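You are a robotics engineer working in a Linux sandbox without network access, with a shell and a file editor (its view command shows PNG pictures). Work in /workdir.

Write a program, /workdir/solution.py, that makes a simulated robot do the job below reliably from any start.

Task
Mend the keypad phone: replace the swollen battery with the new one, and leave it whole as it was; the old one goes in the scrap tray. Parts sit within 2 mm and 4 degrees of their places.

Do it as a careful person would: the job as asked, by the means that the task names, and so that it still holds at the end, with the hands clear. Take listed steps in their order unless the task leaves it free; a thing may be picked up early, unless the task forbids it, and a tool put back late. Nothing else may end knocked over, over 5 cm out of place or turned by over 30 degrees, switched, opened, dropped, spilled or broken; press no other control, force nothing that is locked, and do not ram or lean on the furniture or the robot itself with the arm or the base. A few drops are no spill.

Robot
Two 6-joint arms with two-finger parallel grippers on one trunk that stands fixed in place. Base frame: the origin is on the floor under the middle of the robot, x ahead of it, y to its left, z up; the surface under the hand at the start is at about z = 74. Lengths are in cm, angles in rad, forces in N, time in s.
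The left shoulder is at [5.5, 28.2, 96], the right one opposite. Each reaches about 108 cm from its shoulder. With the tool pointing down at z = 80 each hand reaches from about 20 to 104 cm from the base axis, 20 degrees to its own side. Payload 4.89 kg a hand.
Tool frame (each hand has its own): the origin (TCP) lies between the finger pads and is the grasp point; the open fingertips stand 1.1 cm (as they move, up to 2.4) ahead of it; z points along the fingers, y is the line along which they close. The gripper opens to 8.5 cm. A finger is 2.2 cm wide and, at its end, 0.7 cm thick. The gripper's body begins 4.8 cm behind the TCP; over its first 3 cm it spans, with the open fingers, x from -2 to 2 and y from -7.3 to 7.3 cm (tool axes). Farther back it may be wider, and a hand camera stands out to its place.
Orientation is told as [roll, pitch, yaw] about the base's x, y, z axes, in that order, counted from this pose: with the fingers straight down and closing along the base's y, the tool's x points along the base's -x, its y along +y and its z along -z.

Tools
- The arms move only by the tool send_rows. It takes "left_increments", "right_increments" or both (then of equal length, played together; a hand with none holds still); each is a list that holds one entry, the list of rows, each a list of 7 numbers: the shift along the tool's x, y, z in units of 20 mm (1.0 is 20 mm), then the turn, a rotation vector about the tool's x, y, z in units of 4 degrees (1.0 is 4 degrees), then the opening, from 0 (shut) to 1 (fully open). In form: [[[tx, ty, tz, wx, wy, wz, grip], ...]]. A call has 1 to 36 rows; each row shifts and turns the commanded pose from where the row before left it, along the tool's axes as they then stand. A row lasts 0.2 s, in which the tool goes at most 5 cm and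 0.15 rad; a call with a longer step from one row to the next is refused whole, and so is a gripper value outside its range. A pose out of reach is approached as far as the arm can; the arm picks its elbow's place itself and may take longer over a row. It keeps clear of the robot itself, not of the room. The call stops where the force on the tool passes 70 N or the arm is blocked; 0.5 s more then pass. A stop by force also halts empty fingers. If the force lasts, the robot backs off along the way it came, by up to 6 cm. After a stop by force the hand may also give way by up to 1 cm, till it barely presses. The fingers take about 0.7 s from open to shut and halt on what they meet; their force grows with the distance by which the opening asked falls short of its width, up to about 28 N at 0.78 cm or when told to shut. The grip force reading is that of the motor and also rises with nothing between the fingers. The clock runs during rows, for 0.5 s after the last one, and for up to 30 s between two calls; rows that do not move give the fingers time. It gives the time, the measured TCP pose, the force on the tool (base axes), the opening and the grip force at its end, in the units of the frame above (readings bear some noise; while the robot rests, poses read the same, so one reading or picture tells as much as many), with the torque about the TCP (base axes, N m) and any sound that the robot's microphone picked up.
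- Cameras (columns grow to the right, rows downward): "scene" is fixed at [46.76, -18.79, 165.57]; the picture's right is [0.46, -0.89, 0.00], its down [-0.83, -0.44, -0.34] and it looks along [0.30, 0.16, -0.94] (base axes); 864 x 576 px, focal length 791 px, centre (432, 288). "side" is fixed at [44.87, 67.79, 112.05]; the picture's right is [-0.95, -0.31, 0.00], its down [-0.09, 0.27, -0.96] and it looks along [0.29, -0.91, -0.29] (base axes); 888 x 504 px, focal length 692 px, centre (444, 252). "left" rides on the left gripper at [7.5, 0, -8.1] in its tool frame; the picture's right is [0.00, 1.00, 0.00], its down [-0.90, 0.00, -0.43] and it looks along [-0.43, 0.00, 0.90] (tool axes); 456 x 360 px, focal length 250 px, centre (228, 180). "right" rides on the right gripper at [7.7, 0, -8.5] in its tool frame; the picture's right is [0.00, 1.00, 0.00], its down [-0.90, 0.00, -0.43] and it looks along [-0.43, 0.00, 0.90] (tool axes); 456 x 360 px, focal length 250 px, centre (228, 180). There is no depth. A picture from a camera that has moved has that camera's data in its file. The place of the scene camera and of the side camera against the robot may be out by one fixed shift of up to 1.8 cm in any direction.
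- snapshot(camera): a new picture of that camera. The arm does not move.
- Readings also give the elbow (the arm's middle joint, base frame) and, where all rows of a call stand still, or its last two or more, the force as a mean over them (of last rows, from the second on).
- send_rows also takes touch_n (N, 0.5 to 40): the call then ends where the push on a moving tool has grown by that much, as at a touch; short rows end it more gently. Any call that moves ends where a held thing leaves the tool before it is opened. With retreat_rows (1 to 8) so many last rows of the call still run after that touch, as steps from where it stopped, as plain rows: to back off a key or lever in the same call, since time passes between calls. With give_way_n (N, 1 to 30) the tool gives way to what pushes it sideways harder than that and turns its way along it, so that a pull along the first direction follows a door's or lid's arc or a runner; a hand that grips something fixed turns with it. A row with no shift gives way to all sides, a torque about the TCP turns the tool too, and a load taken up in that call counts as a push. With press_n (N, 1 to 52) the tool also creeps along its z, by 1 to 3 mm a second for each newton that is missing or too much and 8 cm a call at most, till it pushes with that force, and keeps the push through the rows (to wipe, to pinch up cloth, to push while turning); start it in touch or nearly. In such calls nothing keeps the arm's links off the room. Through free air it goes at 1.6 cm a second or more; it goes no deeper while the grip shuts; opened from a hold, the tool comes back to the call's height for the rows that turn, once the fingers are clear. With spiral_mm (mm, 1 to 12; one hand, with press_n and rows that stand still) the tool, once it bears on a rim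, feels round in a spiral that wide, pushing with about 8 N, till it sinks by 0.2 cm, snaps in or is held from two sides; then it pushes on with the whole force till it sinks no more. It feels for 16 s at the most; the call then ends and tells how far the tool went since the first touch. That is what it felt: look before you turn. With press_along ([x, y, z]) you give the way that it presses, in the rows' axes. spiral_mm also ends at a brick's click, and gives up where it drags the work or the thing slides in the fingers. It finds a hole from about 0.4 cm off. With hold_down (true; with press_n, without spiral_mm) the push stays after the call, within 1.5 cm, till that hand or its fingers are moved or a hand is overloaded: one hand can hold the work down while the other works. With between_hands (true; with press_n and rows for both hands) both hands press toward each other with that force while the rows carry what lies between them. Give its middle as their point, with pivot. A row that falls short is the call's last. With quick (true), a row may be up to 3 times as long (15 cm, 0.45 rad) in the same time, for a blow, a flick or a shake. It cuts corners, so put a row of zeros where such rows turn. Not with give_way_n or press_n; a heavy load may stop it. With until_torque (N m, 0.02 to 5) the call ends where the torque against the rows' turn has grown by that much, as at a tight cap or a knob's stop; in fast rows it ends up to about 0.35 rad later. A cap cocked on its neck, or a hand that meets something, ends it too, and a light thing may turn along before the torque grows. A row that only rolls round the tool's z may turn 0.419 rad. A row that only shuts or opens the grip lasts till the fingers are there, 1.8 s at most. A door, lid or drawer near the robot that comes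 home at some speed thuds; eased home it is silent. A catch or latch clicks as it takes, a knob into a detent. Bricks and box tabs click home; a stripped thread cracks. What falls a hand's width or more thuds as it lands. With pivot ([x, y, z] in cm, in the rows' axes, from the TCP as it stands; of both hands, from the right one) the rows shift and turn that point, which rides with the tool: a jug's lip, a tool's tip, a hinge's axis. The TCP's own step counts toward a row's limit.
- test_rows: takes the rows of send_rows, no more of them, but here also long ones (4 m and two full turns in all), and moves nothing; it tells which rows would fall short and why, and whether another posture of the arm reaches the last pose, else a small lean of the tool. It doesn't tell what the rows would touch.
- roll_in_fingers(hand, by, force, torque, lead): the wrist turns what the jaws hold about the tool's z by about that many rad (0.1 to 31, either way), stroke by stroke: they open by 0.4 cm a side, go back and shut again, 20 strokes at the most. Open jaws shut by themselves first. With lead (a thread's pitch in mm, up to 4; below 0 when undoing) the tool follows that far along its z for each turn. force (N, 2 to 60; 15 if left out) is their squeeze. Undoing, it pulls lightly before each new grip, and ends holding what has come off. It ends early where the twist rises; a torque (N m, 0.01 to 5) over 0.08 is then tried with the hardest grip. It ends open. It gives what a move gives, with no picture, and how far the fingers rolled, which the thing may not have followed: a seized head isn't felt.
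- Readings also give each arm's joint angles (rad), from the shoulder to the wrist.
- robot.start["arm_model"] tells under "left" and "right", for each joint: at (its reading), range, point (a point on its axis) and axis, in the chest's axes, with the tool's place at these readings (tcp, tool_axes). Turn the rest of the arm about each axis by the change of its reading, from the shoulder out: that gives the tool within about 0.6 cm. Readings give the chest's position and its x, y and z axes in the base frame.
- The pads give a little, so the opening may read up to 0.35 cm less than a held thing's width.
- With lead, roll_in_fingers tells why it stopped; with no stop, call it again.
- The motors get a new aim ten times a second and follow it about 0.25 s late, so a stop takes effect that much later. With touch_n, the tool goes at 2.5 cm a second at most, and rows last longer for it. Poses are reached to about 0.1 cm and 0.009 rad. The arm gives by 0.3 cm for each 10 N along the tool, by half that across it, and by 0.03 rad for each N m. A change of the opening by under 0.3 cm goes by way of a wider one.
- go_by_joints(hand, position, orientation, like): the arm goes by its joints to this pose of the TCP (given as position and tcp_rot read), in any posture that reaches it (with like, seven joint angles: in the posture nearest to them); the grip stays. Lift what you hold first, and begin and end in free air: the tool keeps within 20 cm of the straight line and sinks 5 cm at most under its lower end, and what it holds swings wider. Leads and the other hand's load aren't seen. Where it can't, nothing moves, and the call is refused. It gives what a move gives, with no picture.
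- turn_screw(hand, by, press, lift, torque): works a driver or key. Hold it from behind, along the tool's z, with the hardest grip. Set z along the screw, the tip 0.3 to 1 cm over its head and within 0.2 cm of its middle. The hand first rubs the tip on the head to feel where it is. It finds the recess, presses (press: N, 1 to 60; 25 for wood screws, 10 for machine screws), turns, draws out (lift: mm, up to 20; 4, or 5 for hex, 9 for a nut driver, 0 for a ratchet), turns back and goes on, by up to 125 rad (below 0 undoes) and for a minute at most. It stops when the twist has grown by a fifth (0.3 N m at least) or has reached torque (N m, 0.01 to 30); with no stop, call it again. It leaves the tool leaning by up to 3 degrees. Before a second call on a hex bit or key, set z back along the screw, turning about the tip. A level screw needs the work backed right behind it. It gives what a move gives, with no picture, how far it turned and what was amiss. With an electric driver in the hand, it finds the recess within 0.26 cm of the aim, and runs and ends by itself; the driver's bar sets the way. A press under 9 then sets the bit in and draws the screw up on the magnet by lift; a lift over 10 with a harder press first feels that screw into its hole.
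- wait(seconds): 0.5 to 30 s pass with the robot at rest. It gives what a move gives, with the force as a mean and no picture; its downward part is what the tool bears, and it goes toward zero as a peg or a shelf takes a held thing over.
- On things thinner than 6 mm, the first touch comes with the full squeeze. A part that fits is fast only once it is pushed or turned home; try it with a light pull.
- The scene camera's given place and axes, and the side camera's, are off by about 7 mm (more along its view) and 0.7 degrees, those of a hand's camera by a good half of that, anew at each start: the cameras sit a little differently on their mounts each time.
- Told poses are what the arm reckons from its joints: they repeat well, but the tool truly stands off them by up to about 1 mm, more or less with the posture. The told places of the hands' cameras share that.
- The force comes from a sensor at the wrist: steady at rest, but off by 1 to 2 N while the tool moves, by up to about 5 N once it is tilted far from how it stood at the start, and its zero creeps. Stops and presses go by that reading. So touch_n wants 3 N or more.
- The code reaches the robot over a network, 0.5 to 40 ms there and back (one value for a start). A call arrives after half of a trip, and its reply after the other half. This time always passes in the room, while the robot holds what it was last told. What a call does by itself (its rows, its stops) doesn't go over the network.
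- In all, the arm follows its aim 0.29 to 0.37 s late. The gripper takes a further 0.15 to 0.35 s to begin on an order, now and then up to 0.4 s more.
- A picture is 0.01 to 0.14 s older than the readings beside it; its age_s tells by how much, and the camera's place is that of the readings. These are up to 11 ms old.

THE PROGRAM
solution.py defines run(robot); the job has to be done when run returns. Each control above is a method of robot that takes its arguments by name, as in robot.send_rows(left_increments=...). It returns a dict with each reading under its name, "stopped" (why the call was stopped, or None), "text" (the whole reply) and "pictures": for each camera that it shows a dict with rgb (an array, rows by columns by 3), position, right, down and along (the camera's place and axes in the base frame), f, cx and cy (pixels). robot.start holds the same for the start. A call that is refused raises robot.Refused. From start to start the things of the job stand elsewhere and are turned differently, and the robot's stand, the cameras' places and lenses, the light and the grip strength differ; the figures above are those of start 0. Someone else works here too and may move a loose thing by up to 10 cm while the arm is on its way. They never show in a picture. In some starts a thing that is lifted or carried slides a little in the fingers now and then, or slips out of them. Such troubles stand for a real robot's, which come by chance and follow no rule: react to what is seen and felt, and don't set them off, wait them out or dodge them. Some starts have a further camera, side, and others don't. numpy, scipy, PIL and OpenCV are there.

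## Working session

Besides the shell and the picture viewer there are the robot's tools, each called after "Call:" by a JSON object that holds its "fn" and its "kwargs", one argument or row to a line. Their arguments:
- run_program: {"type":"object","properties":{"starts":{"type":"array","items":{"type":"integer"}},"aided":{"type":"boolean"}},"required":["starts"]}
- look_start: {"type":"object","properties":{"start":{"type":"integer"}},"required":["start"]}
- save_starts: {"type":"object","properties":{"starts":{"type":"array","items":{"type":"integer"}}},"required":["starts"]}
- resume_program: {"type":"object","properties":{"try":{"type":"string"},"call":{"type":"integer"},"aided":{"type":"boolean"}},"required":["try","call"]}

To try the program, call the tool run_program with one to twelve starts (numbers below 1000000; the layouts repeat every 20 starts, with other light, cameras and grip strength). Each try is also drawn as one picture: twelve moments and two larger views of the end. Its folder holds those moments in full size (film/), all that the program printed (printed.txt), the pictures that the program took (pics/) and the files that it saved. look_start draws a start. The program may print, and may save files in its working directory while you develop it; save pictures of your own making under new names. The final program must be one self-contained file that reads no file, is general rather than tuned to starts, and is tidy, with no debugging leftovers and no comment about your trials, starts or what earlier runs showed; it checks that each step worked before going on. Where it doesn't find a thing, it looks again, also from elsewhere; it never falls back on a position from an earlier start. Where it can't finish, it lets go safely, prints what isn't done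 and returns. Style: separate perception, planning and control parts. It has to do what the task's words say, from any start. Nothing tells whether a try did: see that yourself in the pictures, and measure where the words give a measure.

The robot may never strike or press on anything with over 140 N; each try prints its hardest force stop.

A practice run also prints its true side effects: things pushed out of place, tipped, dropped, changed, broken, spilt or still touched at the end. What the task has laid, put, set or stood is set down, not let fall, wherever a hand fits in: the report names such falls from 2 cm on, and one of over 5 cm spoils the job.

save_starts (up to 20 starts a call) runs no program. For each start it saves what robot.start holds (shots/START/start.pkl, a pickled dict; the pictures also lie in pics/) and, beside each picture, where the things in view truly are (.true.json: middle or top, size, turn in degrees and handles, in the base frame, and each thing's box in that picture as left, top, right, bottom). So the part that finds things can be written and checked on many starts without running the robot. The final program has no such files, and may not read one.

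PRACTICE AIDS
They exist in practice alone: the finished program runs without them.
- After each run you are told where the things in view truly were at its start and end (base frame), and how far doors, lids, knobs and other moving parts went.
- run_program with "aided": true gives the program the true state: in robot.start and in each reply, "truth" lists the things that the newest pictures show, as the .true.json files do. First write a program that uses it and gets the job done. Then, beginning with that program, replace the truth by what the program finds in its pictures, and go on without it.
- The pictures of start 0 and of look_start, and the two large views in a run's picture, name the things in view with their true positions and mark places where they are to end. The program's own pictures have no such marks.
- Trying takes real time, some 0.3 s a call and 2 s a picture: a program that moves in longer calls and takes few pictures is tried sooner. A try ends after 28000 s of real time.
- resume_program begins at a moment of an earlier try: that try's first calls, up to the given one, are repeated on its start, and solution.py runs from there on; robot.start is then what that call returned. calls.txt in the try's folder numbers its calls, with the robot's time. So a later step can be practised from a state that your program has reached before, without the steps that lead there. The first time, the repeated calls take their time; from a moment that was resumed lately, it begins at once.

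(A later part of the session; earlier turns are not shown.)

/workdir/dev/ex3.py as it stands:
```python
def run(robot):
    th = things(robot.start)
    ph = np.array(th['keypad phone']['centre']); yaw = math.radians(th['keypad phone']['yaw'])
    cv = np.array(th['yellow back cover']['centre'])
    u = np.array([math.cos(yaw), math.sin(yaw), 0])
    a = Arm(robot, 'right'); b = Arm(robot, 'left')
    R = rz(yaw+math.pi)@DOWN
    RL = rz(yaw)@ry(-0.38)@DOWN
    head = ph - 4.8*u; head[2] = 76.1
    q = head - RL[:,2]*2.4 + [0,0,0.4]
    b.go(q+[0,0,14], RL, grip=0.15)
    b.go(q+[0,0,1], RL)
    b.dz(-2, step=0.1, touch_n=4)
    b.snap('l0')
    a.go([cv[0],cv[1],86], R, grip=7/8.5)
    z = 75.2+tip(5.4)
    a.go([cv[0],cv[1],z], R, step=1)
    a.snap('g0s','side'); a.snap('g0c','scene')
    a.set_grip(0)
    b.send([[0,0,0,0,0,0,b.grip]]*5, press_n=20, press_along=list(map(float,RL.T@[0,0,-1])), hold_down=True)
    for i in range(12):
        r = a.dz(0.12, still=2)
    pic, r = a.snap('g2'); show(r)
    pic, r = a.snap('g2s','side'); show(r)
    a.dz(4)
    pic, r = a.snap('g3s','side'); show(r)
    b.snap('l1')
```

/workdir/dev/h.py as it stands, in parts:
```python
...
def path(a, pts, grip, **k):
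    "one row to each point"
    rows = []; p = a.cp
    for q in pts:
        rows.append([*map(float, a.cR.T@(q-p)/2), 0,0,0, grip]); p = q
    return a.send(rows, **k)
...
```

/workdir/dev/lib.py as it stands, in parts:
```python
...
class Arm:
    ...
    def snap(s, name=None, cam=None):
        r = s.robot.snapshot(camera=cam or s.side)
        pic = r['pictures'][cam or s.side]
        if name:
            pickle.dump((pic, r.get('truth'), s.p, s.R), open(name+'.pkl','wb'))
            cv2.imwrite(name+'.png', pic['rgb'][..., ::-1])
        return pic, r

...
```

View /workdir/view/scenes2.png

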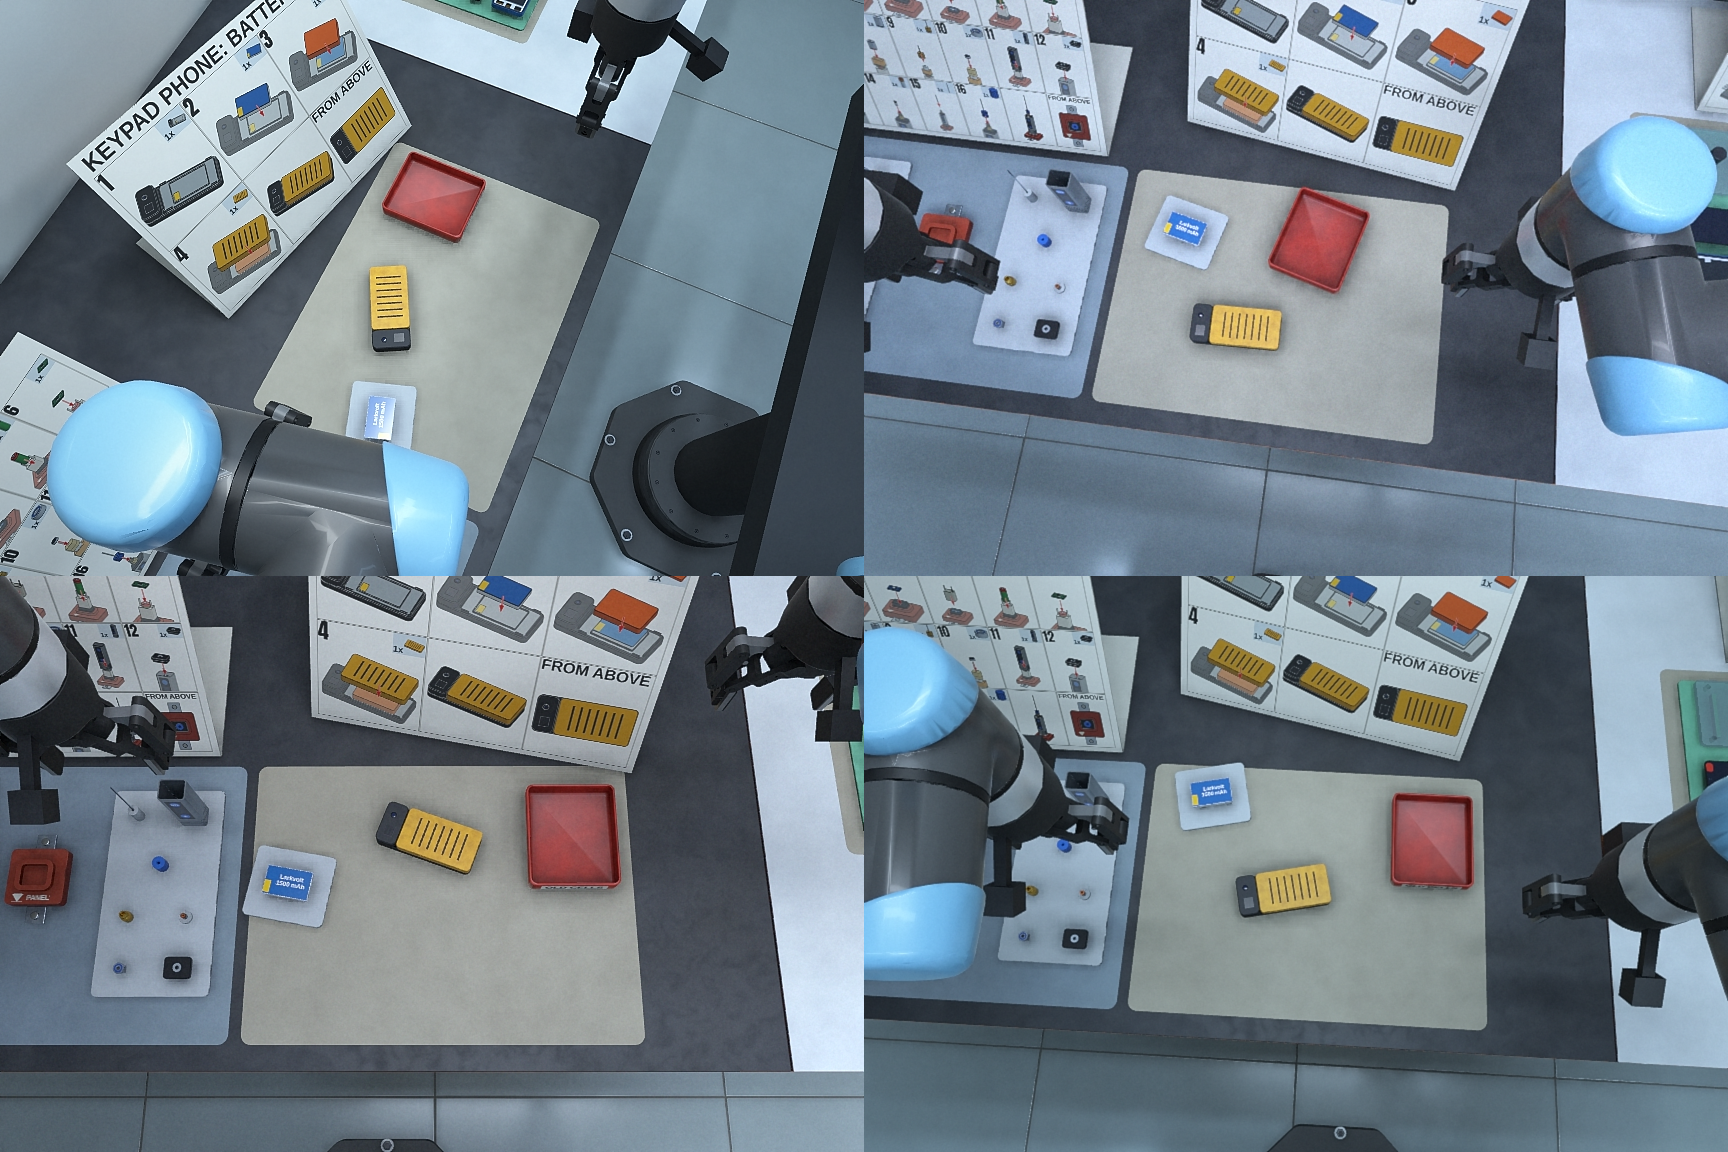

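```bash
cd /workdir; cat > dev/ortho.py <<'E'
import pickle, sys, numpy as np, cv2, math
def load(f):
    pic,tr,p,R=pickle.load(open(f,'rb'))
    if isinstance(tr,dict): tr=tr.get('things',tr)
    return pic,{x['name']:x for x in tr},p,R
def ortho(pic,c,yaw,z,hl,hw,res):
    a=np.arange(-hl,hl,res)+res/2; b=np.arange(hw,-hw,-res)-res/2
    A,B=np.meshgrid(a,b); u=np.array([math.cos(yaw),math.sin(yaw)])
    P=np.stack([c[0]+A*u[0]-B*u[1],c[1]+A*u[1]+B*u[0],np.full_like(A,z)],-1)-pic['position']
    w=P@np.array(pic['along'])
    return cv2.remap(pic['rgb'],(pic['cx']+pic['f']*(P@np.array(pic['right']))/w-0.5).astype('f4'),(pic['cy']+pic['f']*(P@np.array(pic['down']))/w-0.5).astype('f4'),cv2.INTER_CUBIC)
if __name__=='__main__':
    ims=[]
    for f,n,z in (('008_start0/bat0','keypad phone',75),('008_start0/bat1','keypad phone',75),('008_start0/bat2','keypad phone',75),('032_start0/d0','keypad phone',75.3),('032_start0/d3','keypad phone',75),('033_start0/f2','keypad phone',76.05),('030_start0/c0','swollen battery',75.6),('031_start0/c3','new battery',75.9)):
        pic,t,p,R=load('runs/'+f+'.pkl'); x=t[n]
        ims.append(ortho(pic,x['centre'],math.radians(x['yaw']),z,8,4,0.02)[...,::-1])
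    cv2.imwrite('view/o1.png',np.vstack([np.hstack(ims[i:i+2]) for i in range(0,8,2)]))
E
python3 dev/ortho.py
```

```text
(no output)
```

View /workdir/view/o1.png

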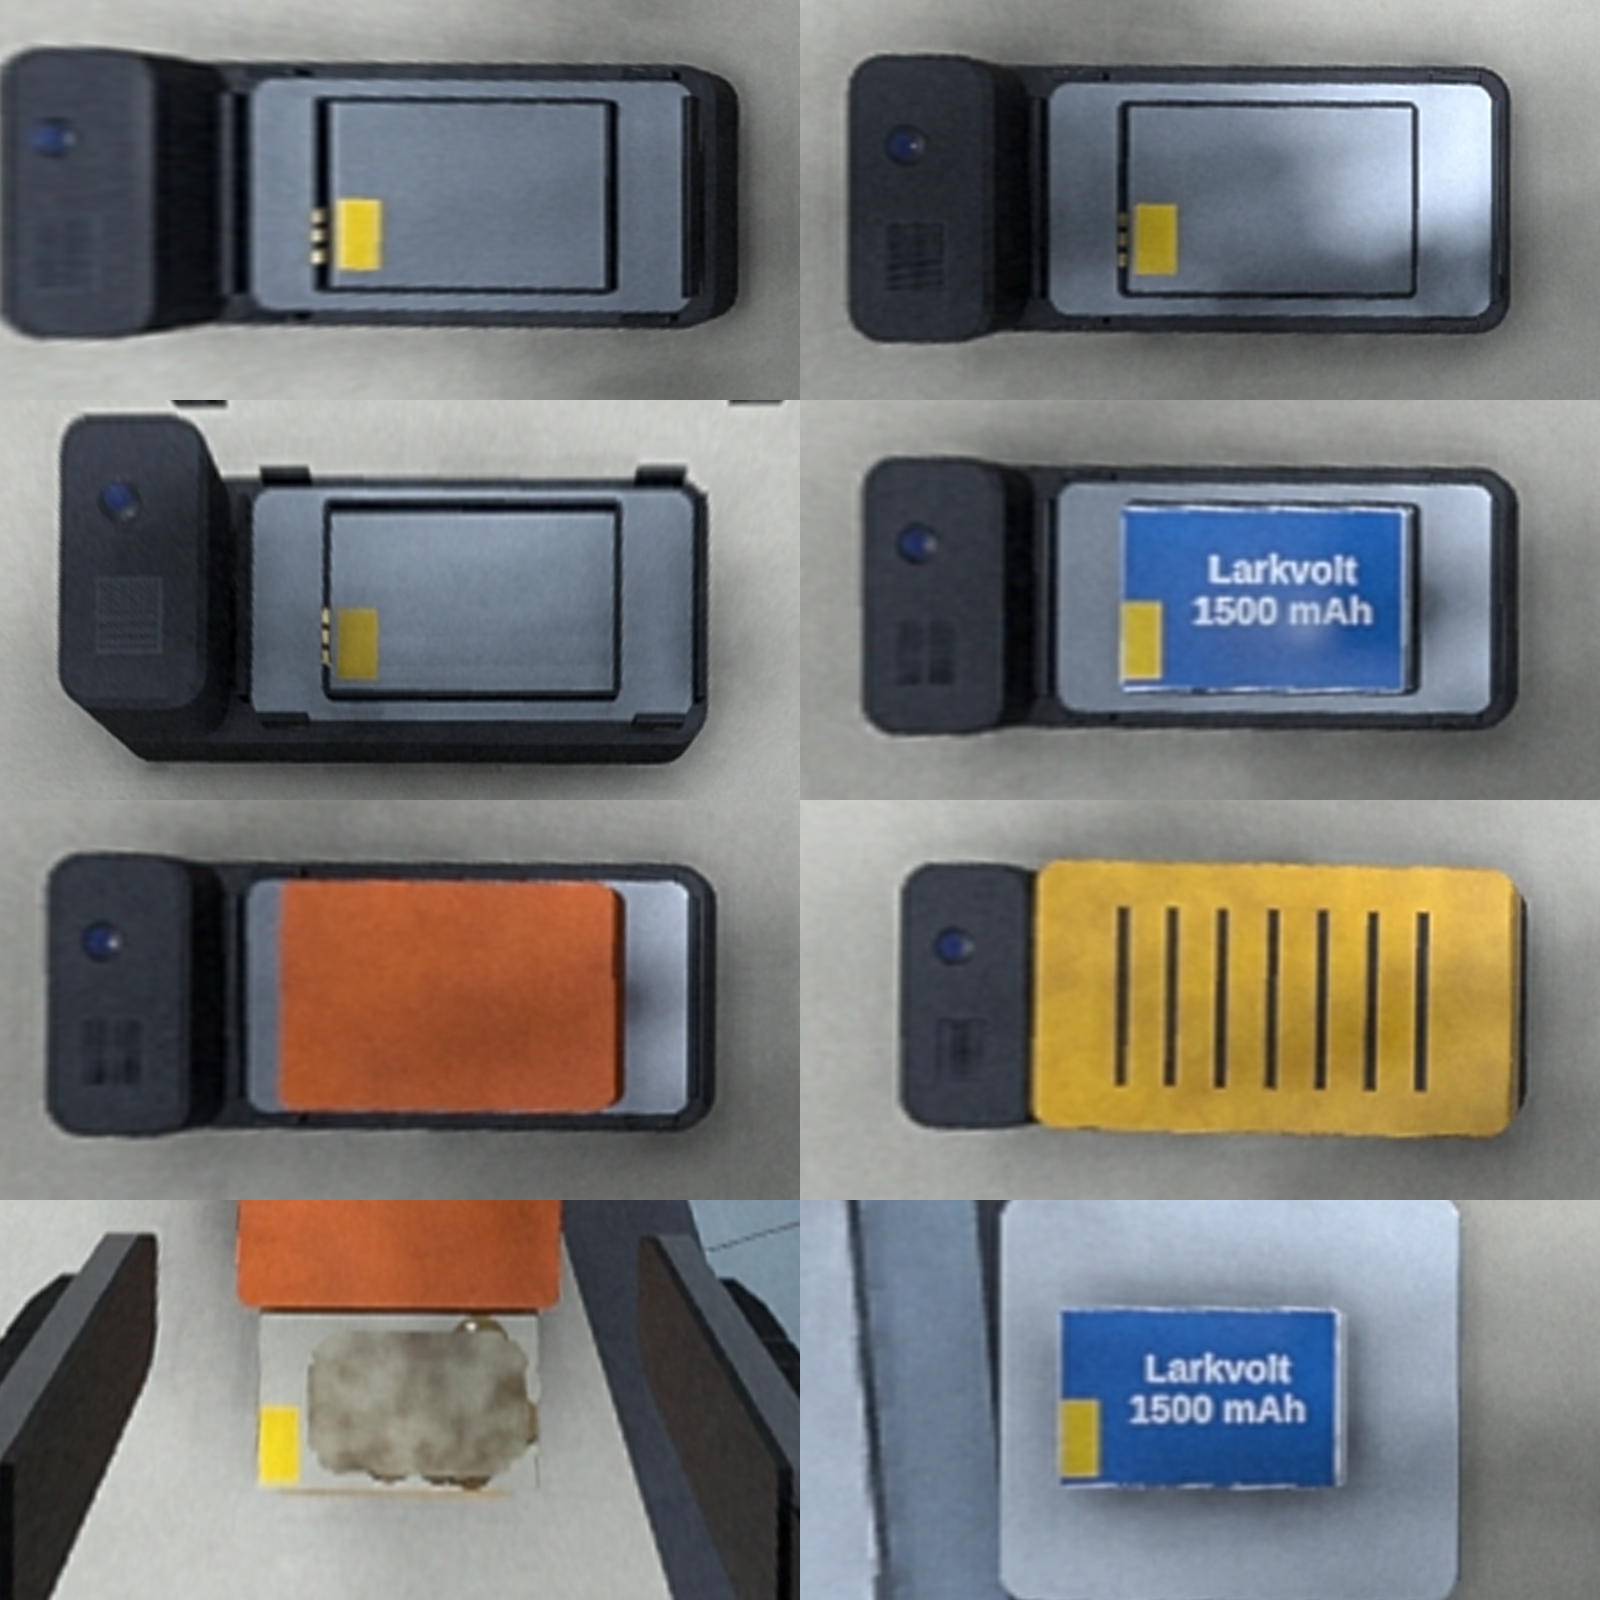

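```bash
cd /workdir; python3 - <<'E'
import sys; sys.path.insert(0,'dev')
from ortho import *
ims=[]
for s in (2,6,14,15,19,12,17,4,13):
    r=pickle.load(open(f'shots/{s}/start.pkl','rb')); pic=r['pictures']['scene']
    im=np.ascontiguousarray(ortho(pic,(70,5),-math.pi/2,74,45,35,0.16)[...,::-1])
    for x in range(40,105,10):
        v=int((105-x)/0.16); cv2.line(im,(0,v),(im.shape[1],v),(0,255,0),1); cv2.putText(im,str(x),(2,v-2),0,0.4,(0,0,255))
    for y in range(-40,50,10):
        u=int((50-y)/0.16); cv2.line(im,(u,0),(u,im.shape[0]),(0,255,0),1); cv2.putText(im,str(y),(u+2,12),0,0.4,(0,0,255))
    cv2.putText(im,f'start {s}',(400,420),0,0.7,(0,0,255),2)
    ims.append(im)
cv2.imwrite('view/o2.png',np.vstack([np.hstack(ims[i:i+3]) for i in range(0,9,3)]))
E
```

```text
(no output)
```

View /workdir/view/o2.png

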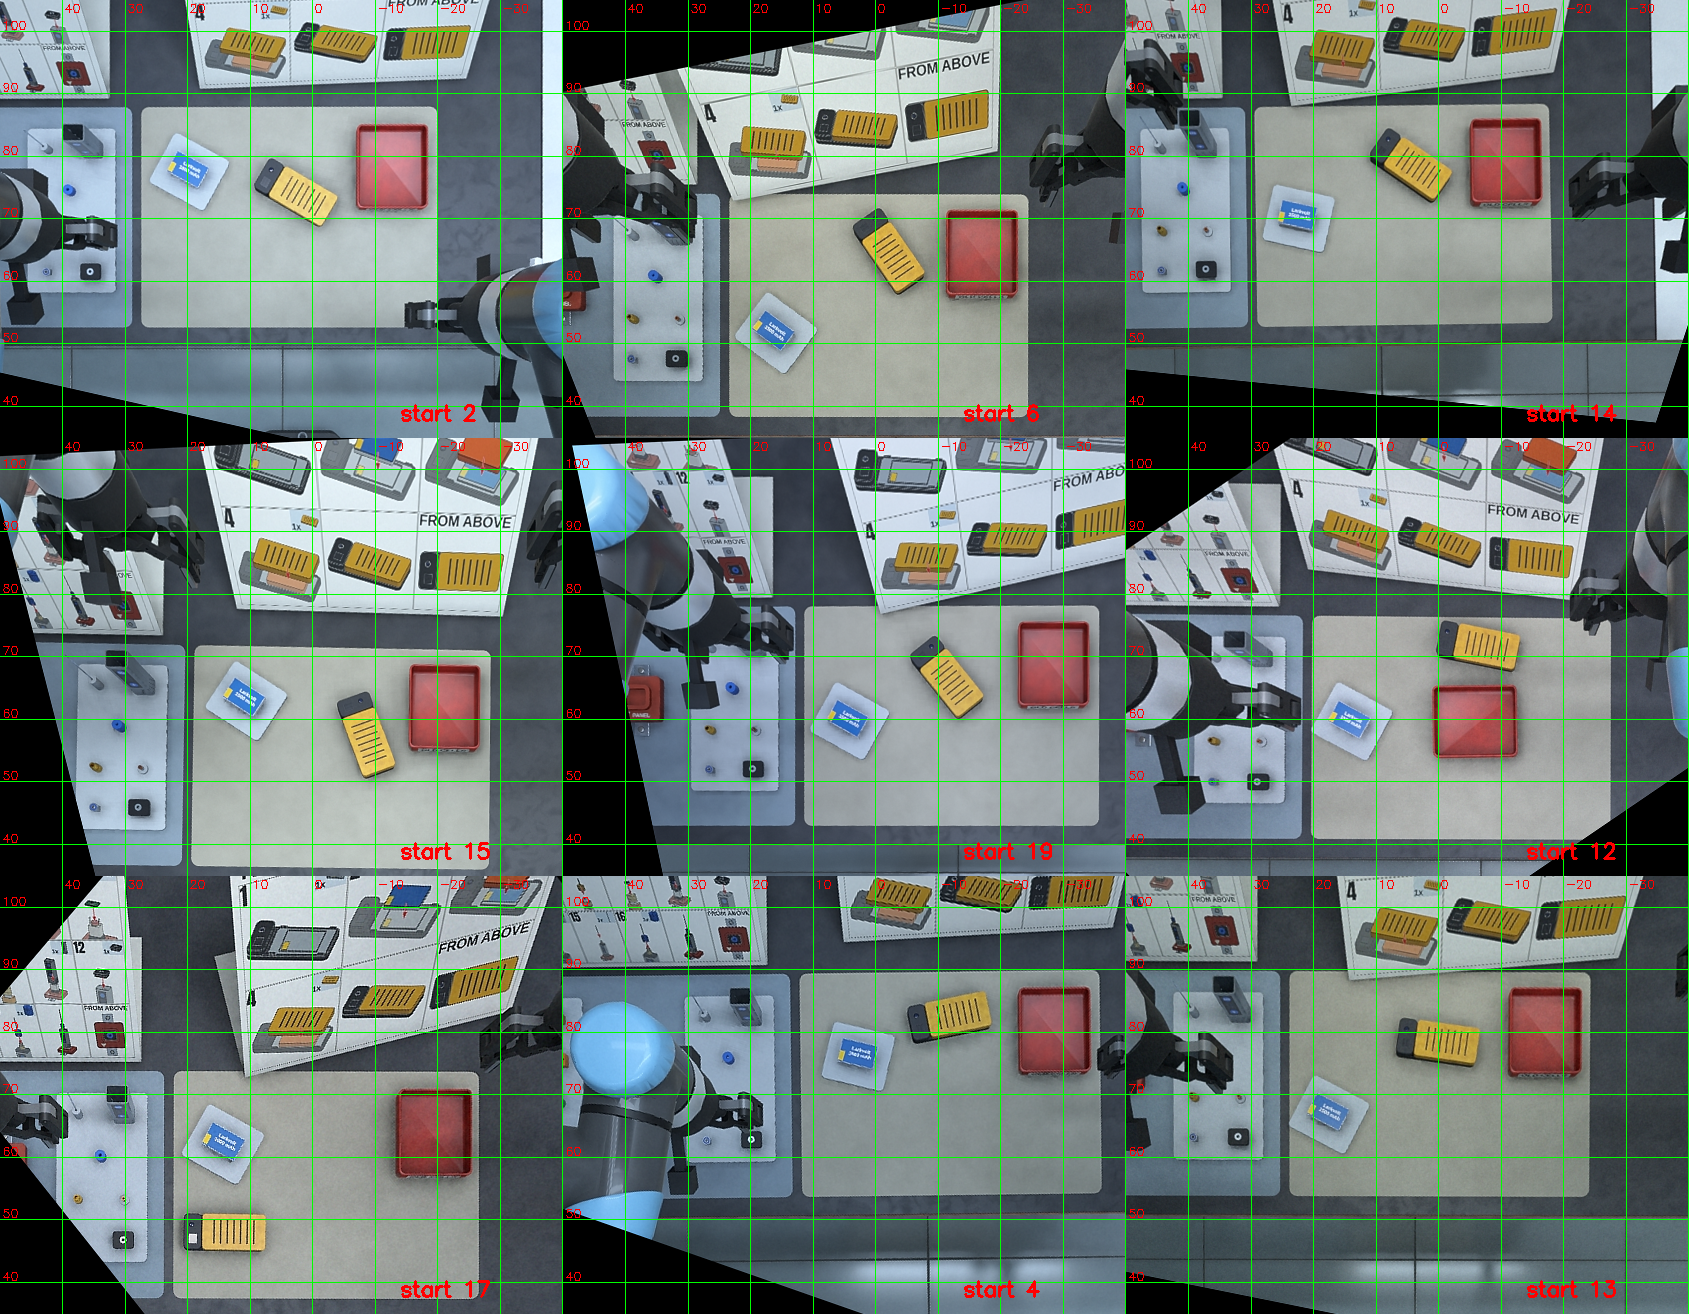

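View /workdir/shots/0/pics/000_side.png

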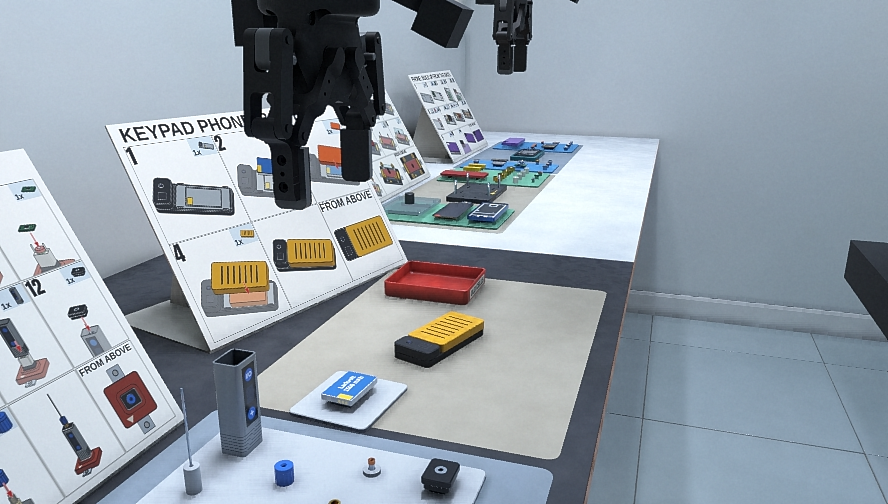

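```bash
cd /workdir; grep -l hold_down dev/*.py; grep -B12 -A14 hold_down dev/ex3.py | head -70; head -c 2500 runs/003_start0/printed.txt; echo; echo ----; cat runs/029_start0/printed.txt | cut -c1-220 | head -40
```

```text
dev/ex3.py
    RL = rz(yaw)@ry(-0.38)@DOWN
    head = ph - 4.8*u; head[2] = 76.1
    q = head - RL[:,2]*2.4 + [0,0,0.4]
    b.go(q+[0,0,14], RL, grip=0.15)
    b.go(q+[0,0,1], RL)
    b.dz(-2, step=0.1, touch_n=4)
    b.snap('l0')
    a.go([cv[0],cv[1],86], R, grip=7/8.5)
    z = 75.2+tip(5.4)
    a.go([cv[0],cv[1],z], R, step=1)
    a.snap('g0s','side'); a.snap('g0c','scene')
    a.set_grip(0)
    b.send([[0,0,0,0,0,0,b.grip]]*5, press_n=20, press_along=list(map(float,RL.T@[0,0,-1])), hold_down=True)
    for i in range(12):
        r = a.dz(0.12, still=2)
    pic, r = a.snap('g2'); show(r)
    pic, r = a.snap('g2s','side'); show(r)
    a.dz(4)
    pic, r = a.snap('g3s','side'); show(r)
    b.snap('l1')
[2.7] right  to [ 60 -15  85] p=[ 60.02 -15.01  85.01] rot=[0.002, 0.004, 1.278] F=[ 0.4 -0.2 -0.1] T=[0.03 0.05 0.  ] w=8.53 gf=0.0 stop=None {}
[3.9] right  to [ 60.  -15.   75.7] p=[ 60.04 -14.97  75.74] rot=[-0.002, -0.004, 1.267] F=[0.2 0.2 0.5] T=[-0.04  0.02  0.  ] w=8.53 gf=0.0 stop=None {}
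[5.1] right  grip 1.00 p=[ 60.03 -14.97  75.75] rot=[-0.002, -0.004, 1.267] F=[ 0.  -0.2 -0.1] T=[ 0.01 -0.01  0.  ] w=8.53 gf=0.1 stop=None {'left_mean force': [-0.18, 0.05, 0.07], 'right_mean force': [0.19, -0.05, 0.05]}
[8.5] right  to [ 60.  -15.   74.5] p=[ 60.03 -14.95  75.11] rot=[-0.002, -0.004, 1.276] F=[0.1 0.1 0.9] T=[0.   0.01 0.  ] w=8.53 gf=0.5 stop=stopped in row 14 (right hand): the force on the tool changed by as much as was asked; the commanded pose now lies on the row's line, as far along as the tool got {'stopped in row 14 (right hand)': "the force on the tool changed by as much as was asked; the commanded pose now lies on the row's line, as far along as the tool got"}
   tip model 1.0862575088788242 meas 1.1099999999999994
[9.3] right  to [ 60 -15  78] p=[ 60.   -15.    77.99] rot=[0.005, 0.004, 1.276] F=[ 0.3 -0.5 -0.3] T=[ 0.06  0.04 -0.03] w=8.53 gf=0.1 stop=None {}
[10.8] right  to [ 60.  -15.   76.4] p=[ 60.   -14.99  76.36] rot=[0.0, -0.004, 1.276] F=[ 0.  -0.2 -0.2] T=[0.01 0.   0.  ] w=6.52 gf=0.1 stop=None {}
[12.0] right  grip 0.76 p=[ 60.   -14.99  76.37] rot=[0.0, -0.004, 1.276] F=[ 0.3 -0.3  0. ] T=[ 0.04  0.05 -0.01] w=6.52 gf=0.2 stop=None {'left_mean force': [-0.06, 0.4, -0.33], 'right_mean force': [0.19, -0.22, -0.13]}
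[15.5] right  to [ 60.  -15.   75.2] p=[ 60.01 -14.98  75.76] rot=[0.0, -0.002, 1.267] F=[0.  0.3 0.6] T=[-0.03  0.   -0.01] w=6.52 gf=0.2 stop=stopped in row 15 (right hand): the force on the tool changed by as much as was asked; the commanded pose now lies on the row's line, as far along as the tool got {'stopped in row 15 (right hand)': "the force on the tool changed by as much as was asked; the commanded pose now lies on the row's line, as far along as the tool got"}
   tip model 1.7943323636625381 meas 1.7600000000000051
[16.3] right  to [ 60 -15  78] p=[ 59.99 -14.99  77.97] rot=[-0.007, 0.004, 1.276] F=[ 0.1  0.  -0.6] T=[-0.01  0.03 -0.03] w=6.52 gf=0.0 stop=None {}
[17.8] right  to [ 60.   -15.    76.67] p=[ 59.97 -14.99  76.71] rot=[0.002, -0.002, 1.276] F=[ 0.2 -0.3 -0.1] T=[0.05 0.03 0.  ] w=5.44 gf=0.0 stop=None {}
[19.0] right  grip 0.64 p=[ 59.97 -14.99  76.71] rot=[0.002, -0.002, 1.276] F=[ 0.4
----
 ry seal (-2.1,-0.0) z75.5 y0 t0 | cover [ 56.  -11.9  74.5] -107
6.1 1.0 (6.12, 0.9) (6.12, 0.4)  ry seal (2.0,-0.1) z75.5 y0 t0 | battery (-2.2,-0.1) z75.4 y0 t0 | cover [ 56.1 -12.   74.5] -107
    bat 5.62 side grip 2.09 tilt 0 below 0.05 | seated  ry seal (-13.8,-3.1) z74.4 y0 t0 | battery (-13.8,-3.1) z74.3 y0 t0 | cover [ 56.  -12.   74.5] -107
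6.05 1.3 (6.08, 0.7) (6.05, 0.7)  ry seal (2.1,-0.1) z75.5 y0 t0 | battery (-2.3,-0.2) z75.4 y0 t0 | cover [ 56.1 -12.1  74.5] -107
    bat 5.62 side grip 2.12 tilt 0 below 0.08 | seated  ry seal (-13.9,-3.1) z74.4 y0 t0 | battery (-13.9,-3.2) z74.3 y0 t0 | cover [ 56.1 -12.2  74.5] -107
6.15 1.3 (6.19, 0.6) (6.19, 0.5)  ry seal (2.2,-0.1) z75.5 y0 t0 | battery (-2.3,-0.2) z75.4 y0 t0 | cover [ 56.2 -12.2  74.5] -107
    bat 5.62 side grip 2.09 tilt 0 below 0.06 | seated  ry seal (-13.8,-3.3) z74.4 y0 t0 | battery (-13.8,-3.3) z74.3 y0 t0 | cover [ 56.1 -12.3  74.5] -107
6.0 1.0 (6.05, 0.5) (6.01, 1.3)  ry seal (2.1,-0.1) z75.5 y1 t0 | battery (-2.3,-0.2) z75.4 y1 t0 | cover [ 56.3 -12.4  74.5] -108
    bat 5.62 side grip 2.12 tilt 0 below 0.15 | seated  ry seal (-13.8,-3.3) z74.4 y0 t0 | battery (-13.8,-3.4) z74.3 y0 t0 | cover [ 56.3 -12.3  74.5] -107
5.95 1.3 (6.05, 0.8) (6.05, 0.5)  ry seal (2.1,0.1) z75.5 y0 t0 | battery (-2.2,0.2) z75.4 y0 t0 | cover [ 56.2 -12.3  74.5] -107
    bat 5.62 side grip 2.09 tilt 0 below 0.08 | seated  ry seal (-13.7,-3.4) z74.4 y0 t0 | battery (-13.8,-3.4) z74.3 y0 t0 | cover [ 56.2 -12.2  74.5] -107
6.1 1.0 (6.12, 0.2) (6.12, 0.3)  ry seal (2.2,0.0) z75.5 y0 t0 | battery (-2.2,-0.0) z75.4 y0 t0 | cover [ 56.2 -12.2  74.5] -107
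    bat 5.62 side grip 2.09 tilt 0 below 0.14 | seated  ry seal (-13.9,-3.0) z74.4 y-1 t0 | battery (-13.9,-3.1) z74.3 y-1 t0 | cover [ 56.2 -12.2  74.5] -106
6.05 1.3 (6.05, 0.6) (6.05, 0.6)  ry seal (2.2,0.0) z75.5 y0 t0 | battery (-2.2,-0.1) z75.4 y0 t0 | cover [ 56.2 -12.2  74.5] -106
    bat 5.62 side grip 2.09 tilt 0 below 0.18 | seated  ry seal (-14.1,-3.1) z74.4 y0 t0 | battery (-14.1,-3.2) z74.3 y0 t0 | cover [ 56.2 -12.4  74.5] -106
6.15 1.3 (6.16, 0.2) (6.16, 0.5)  ry seal (2.1,0.1) z75.5 y0 t0 | battery (-2.3,-0.0) z75.4 y0 t0 | cover [ 56.1 -12.4  74.5] -106
    bat 5.62 side grip 2.09 tilt 0 below 0.26 | seated  ry seal (-14.1,-3.0) z74.4 y0 t0 | battery (-14.1,-3.1) z74.3 y0 t0 | cover [ 56.1 -12.4  74.5] -106
6.0 1.0 (6.05, 0.7) (6.05, 0.4)  ry seal (2.2,0.0) z75.5 y0 t0 | battery (-2.2,-0.1) z75.4 y0 t0 | cover [ 56.1 -12.4  74.5] -106
    bat 5.62 side grip 2.09 tilt 0 below 0.27 | seated  ry seal (-14.3,-3.2) z74.4 y0 t0 | battery (-14.3,-3.3) z74.3 y0 t0 | cover [ 56.2 -12.5  74.5] -106
5.95 1.3 (6.01, 0.8) (5.98, 0.3)  ry seal (2.2,0.0) z75.5 y0 t0 | battery (-2.2,-0.0) z75.4 y0 t0 | cover [ 56.3 -12.5  74.5] -106
    bat 5.62 side grip 2.09 tilt 0 below 0.14 | seated  ry seal (-14.1,-3.3) z74.4 y0 t0 | battery (-14.1,-3.3) z74.3 y0 t0 | cover [ 56.4 -12.5  74.5] -106
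6.1 1.0 (6.12, 1.0) (6.12, 0.3)  ry seal (2.1,-0.1) z75.5 y0 t0 | battery (-2.3,-0.0) z75.4 y0 t0 | cover [ 56.5 -12.6  74.5] -106
    bat 5.62 side grip 2.12 tilt 0 below 0.18 | seated  ry seal (-14.1,-3.4) z74.4 y0 t0 | battery (-14.1,-3.4) z74.3 y0 t0 | cover [ 56.5 -12.5  74.5] -106
6.05 1.3 (6.05, 0.1) (6.05, 0.4)  ry seal (2.1,-0.0) z75.5 y0 t0 | battery (-2.3,-0.0) z75.4 y0 t0 | cover [ 56.5 -12.5  74.5] -106
    bat 5.62 side grip 2.09 tilt 0 below 0.38 | seated  ry seal (-14.4,-3.5) z74.4 y0 t0 | battery (-14.4,-3.5) z74.3 y0 t0 | cover [ 56.5 -12.8  74.5] -106
6.15 1.3 (6.23, 0.4) (6.23, 0.1)  ry seal (2.3,0.0) z75.5 y0 t0 | battery (-2.2,-0.0) z75.4 y0 t0 | cover [ 56.6 -12.8  74.5] -106
    bat 5.62 side grip 2.12 tilt 0 below 0.36 | seated  ry seal (-14.4,-3.6) z74.4 y0 t0 | battery (-14.4,-3.6) z74.3 y0 t0 | cover [ 56.6 -12.8  74.5] -106
6.0 1.0 (6.08, 0.4) (6.08, 0.7)  ry seal (2.2,0.0) z75.5 y1 t0 | battery (-2.2,-0.0) z75.4 y1 t0 | cover [ 56.7 -12.8  74.5] -107
    bat 5.62 side grip 2.27 tilt 0 below 0.54 | seated  ry seal (-17.6,-3.7) z78.3 y0 t4 | battery (-14.4,-3.7) z74.3 y0 t0 | cover [ 56.7 -12.9  74.5] -106
BAD seat
```

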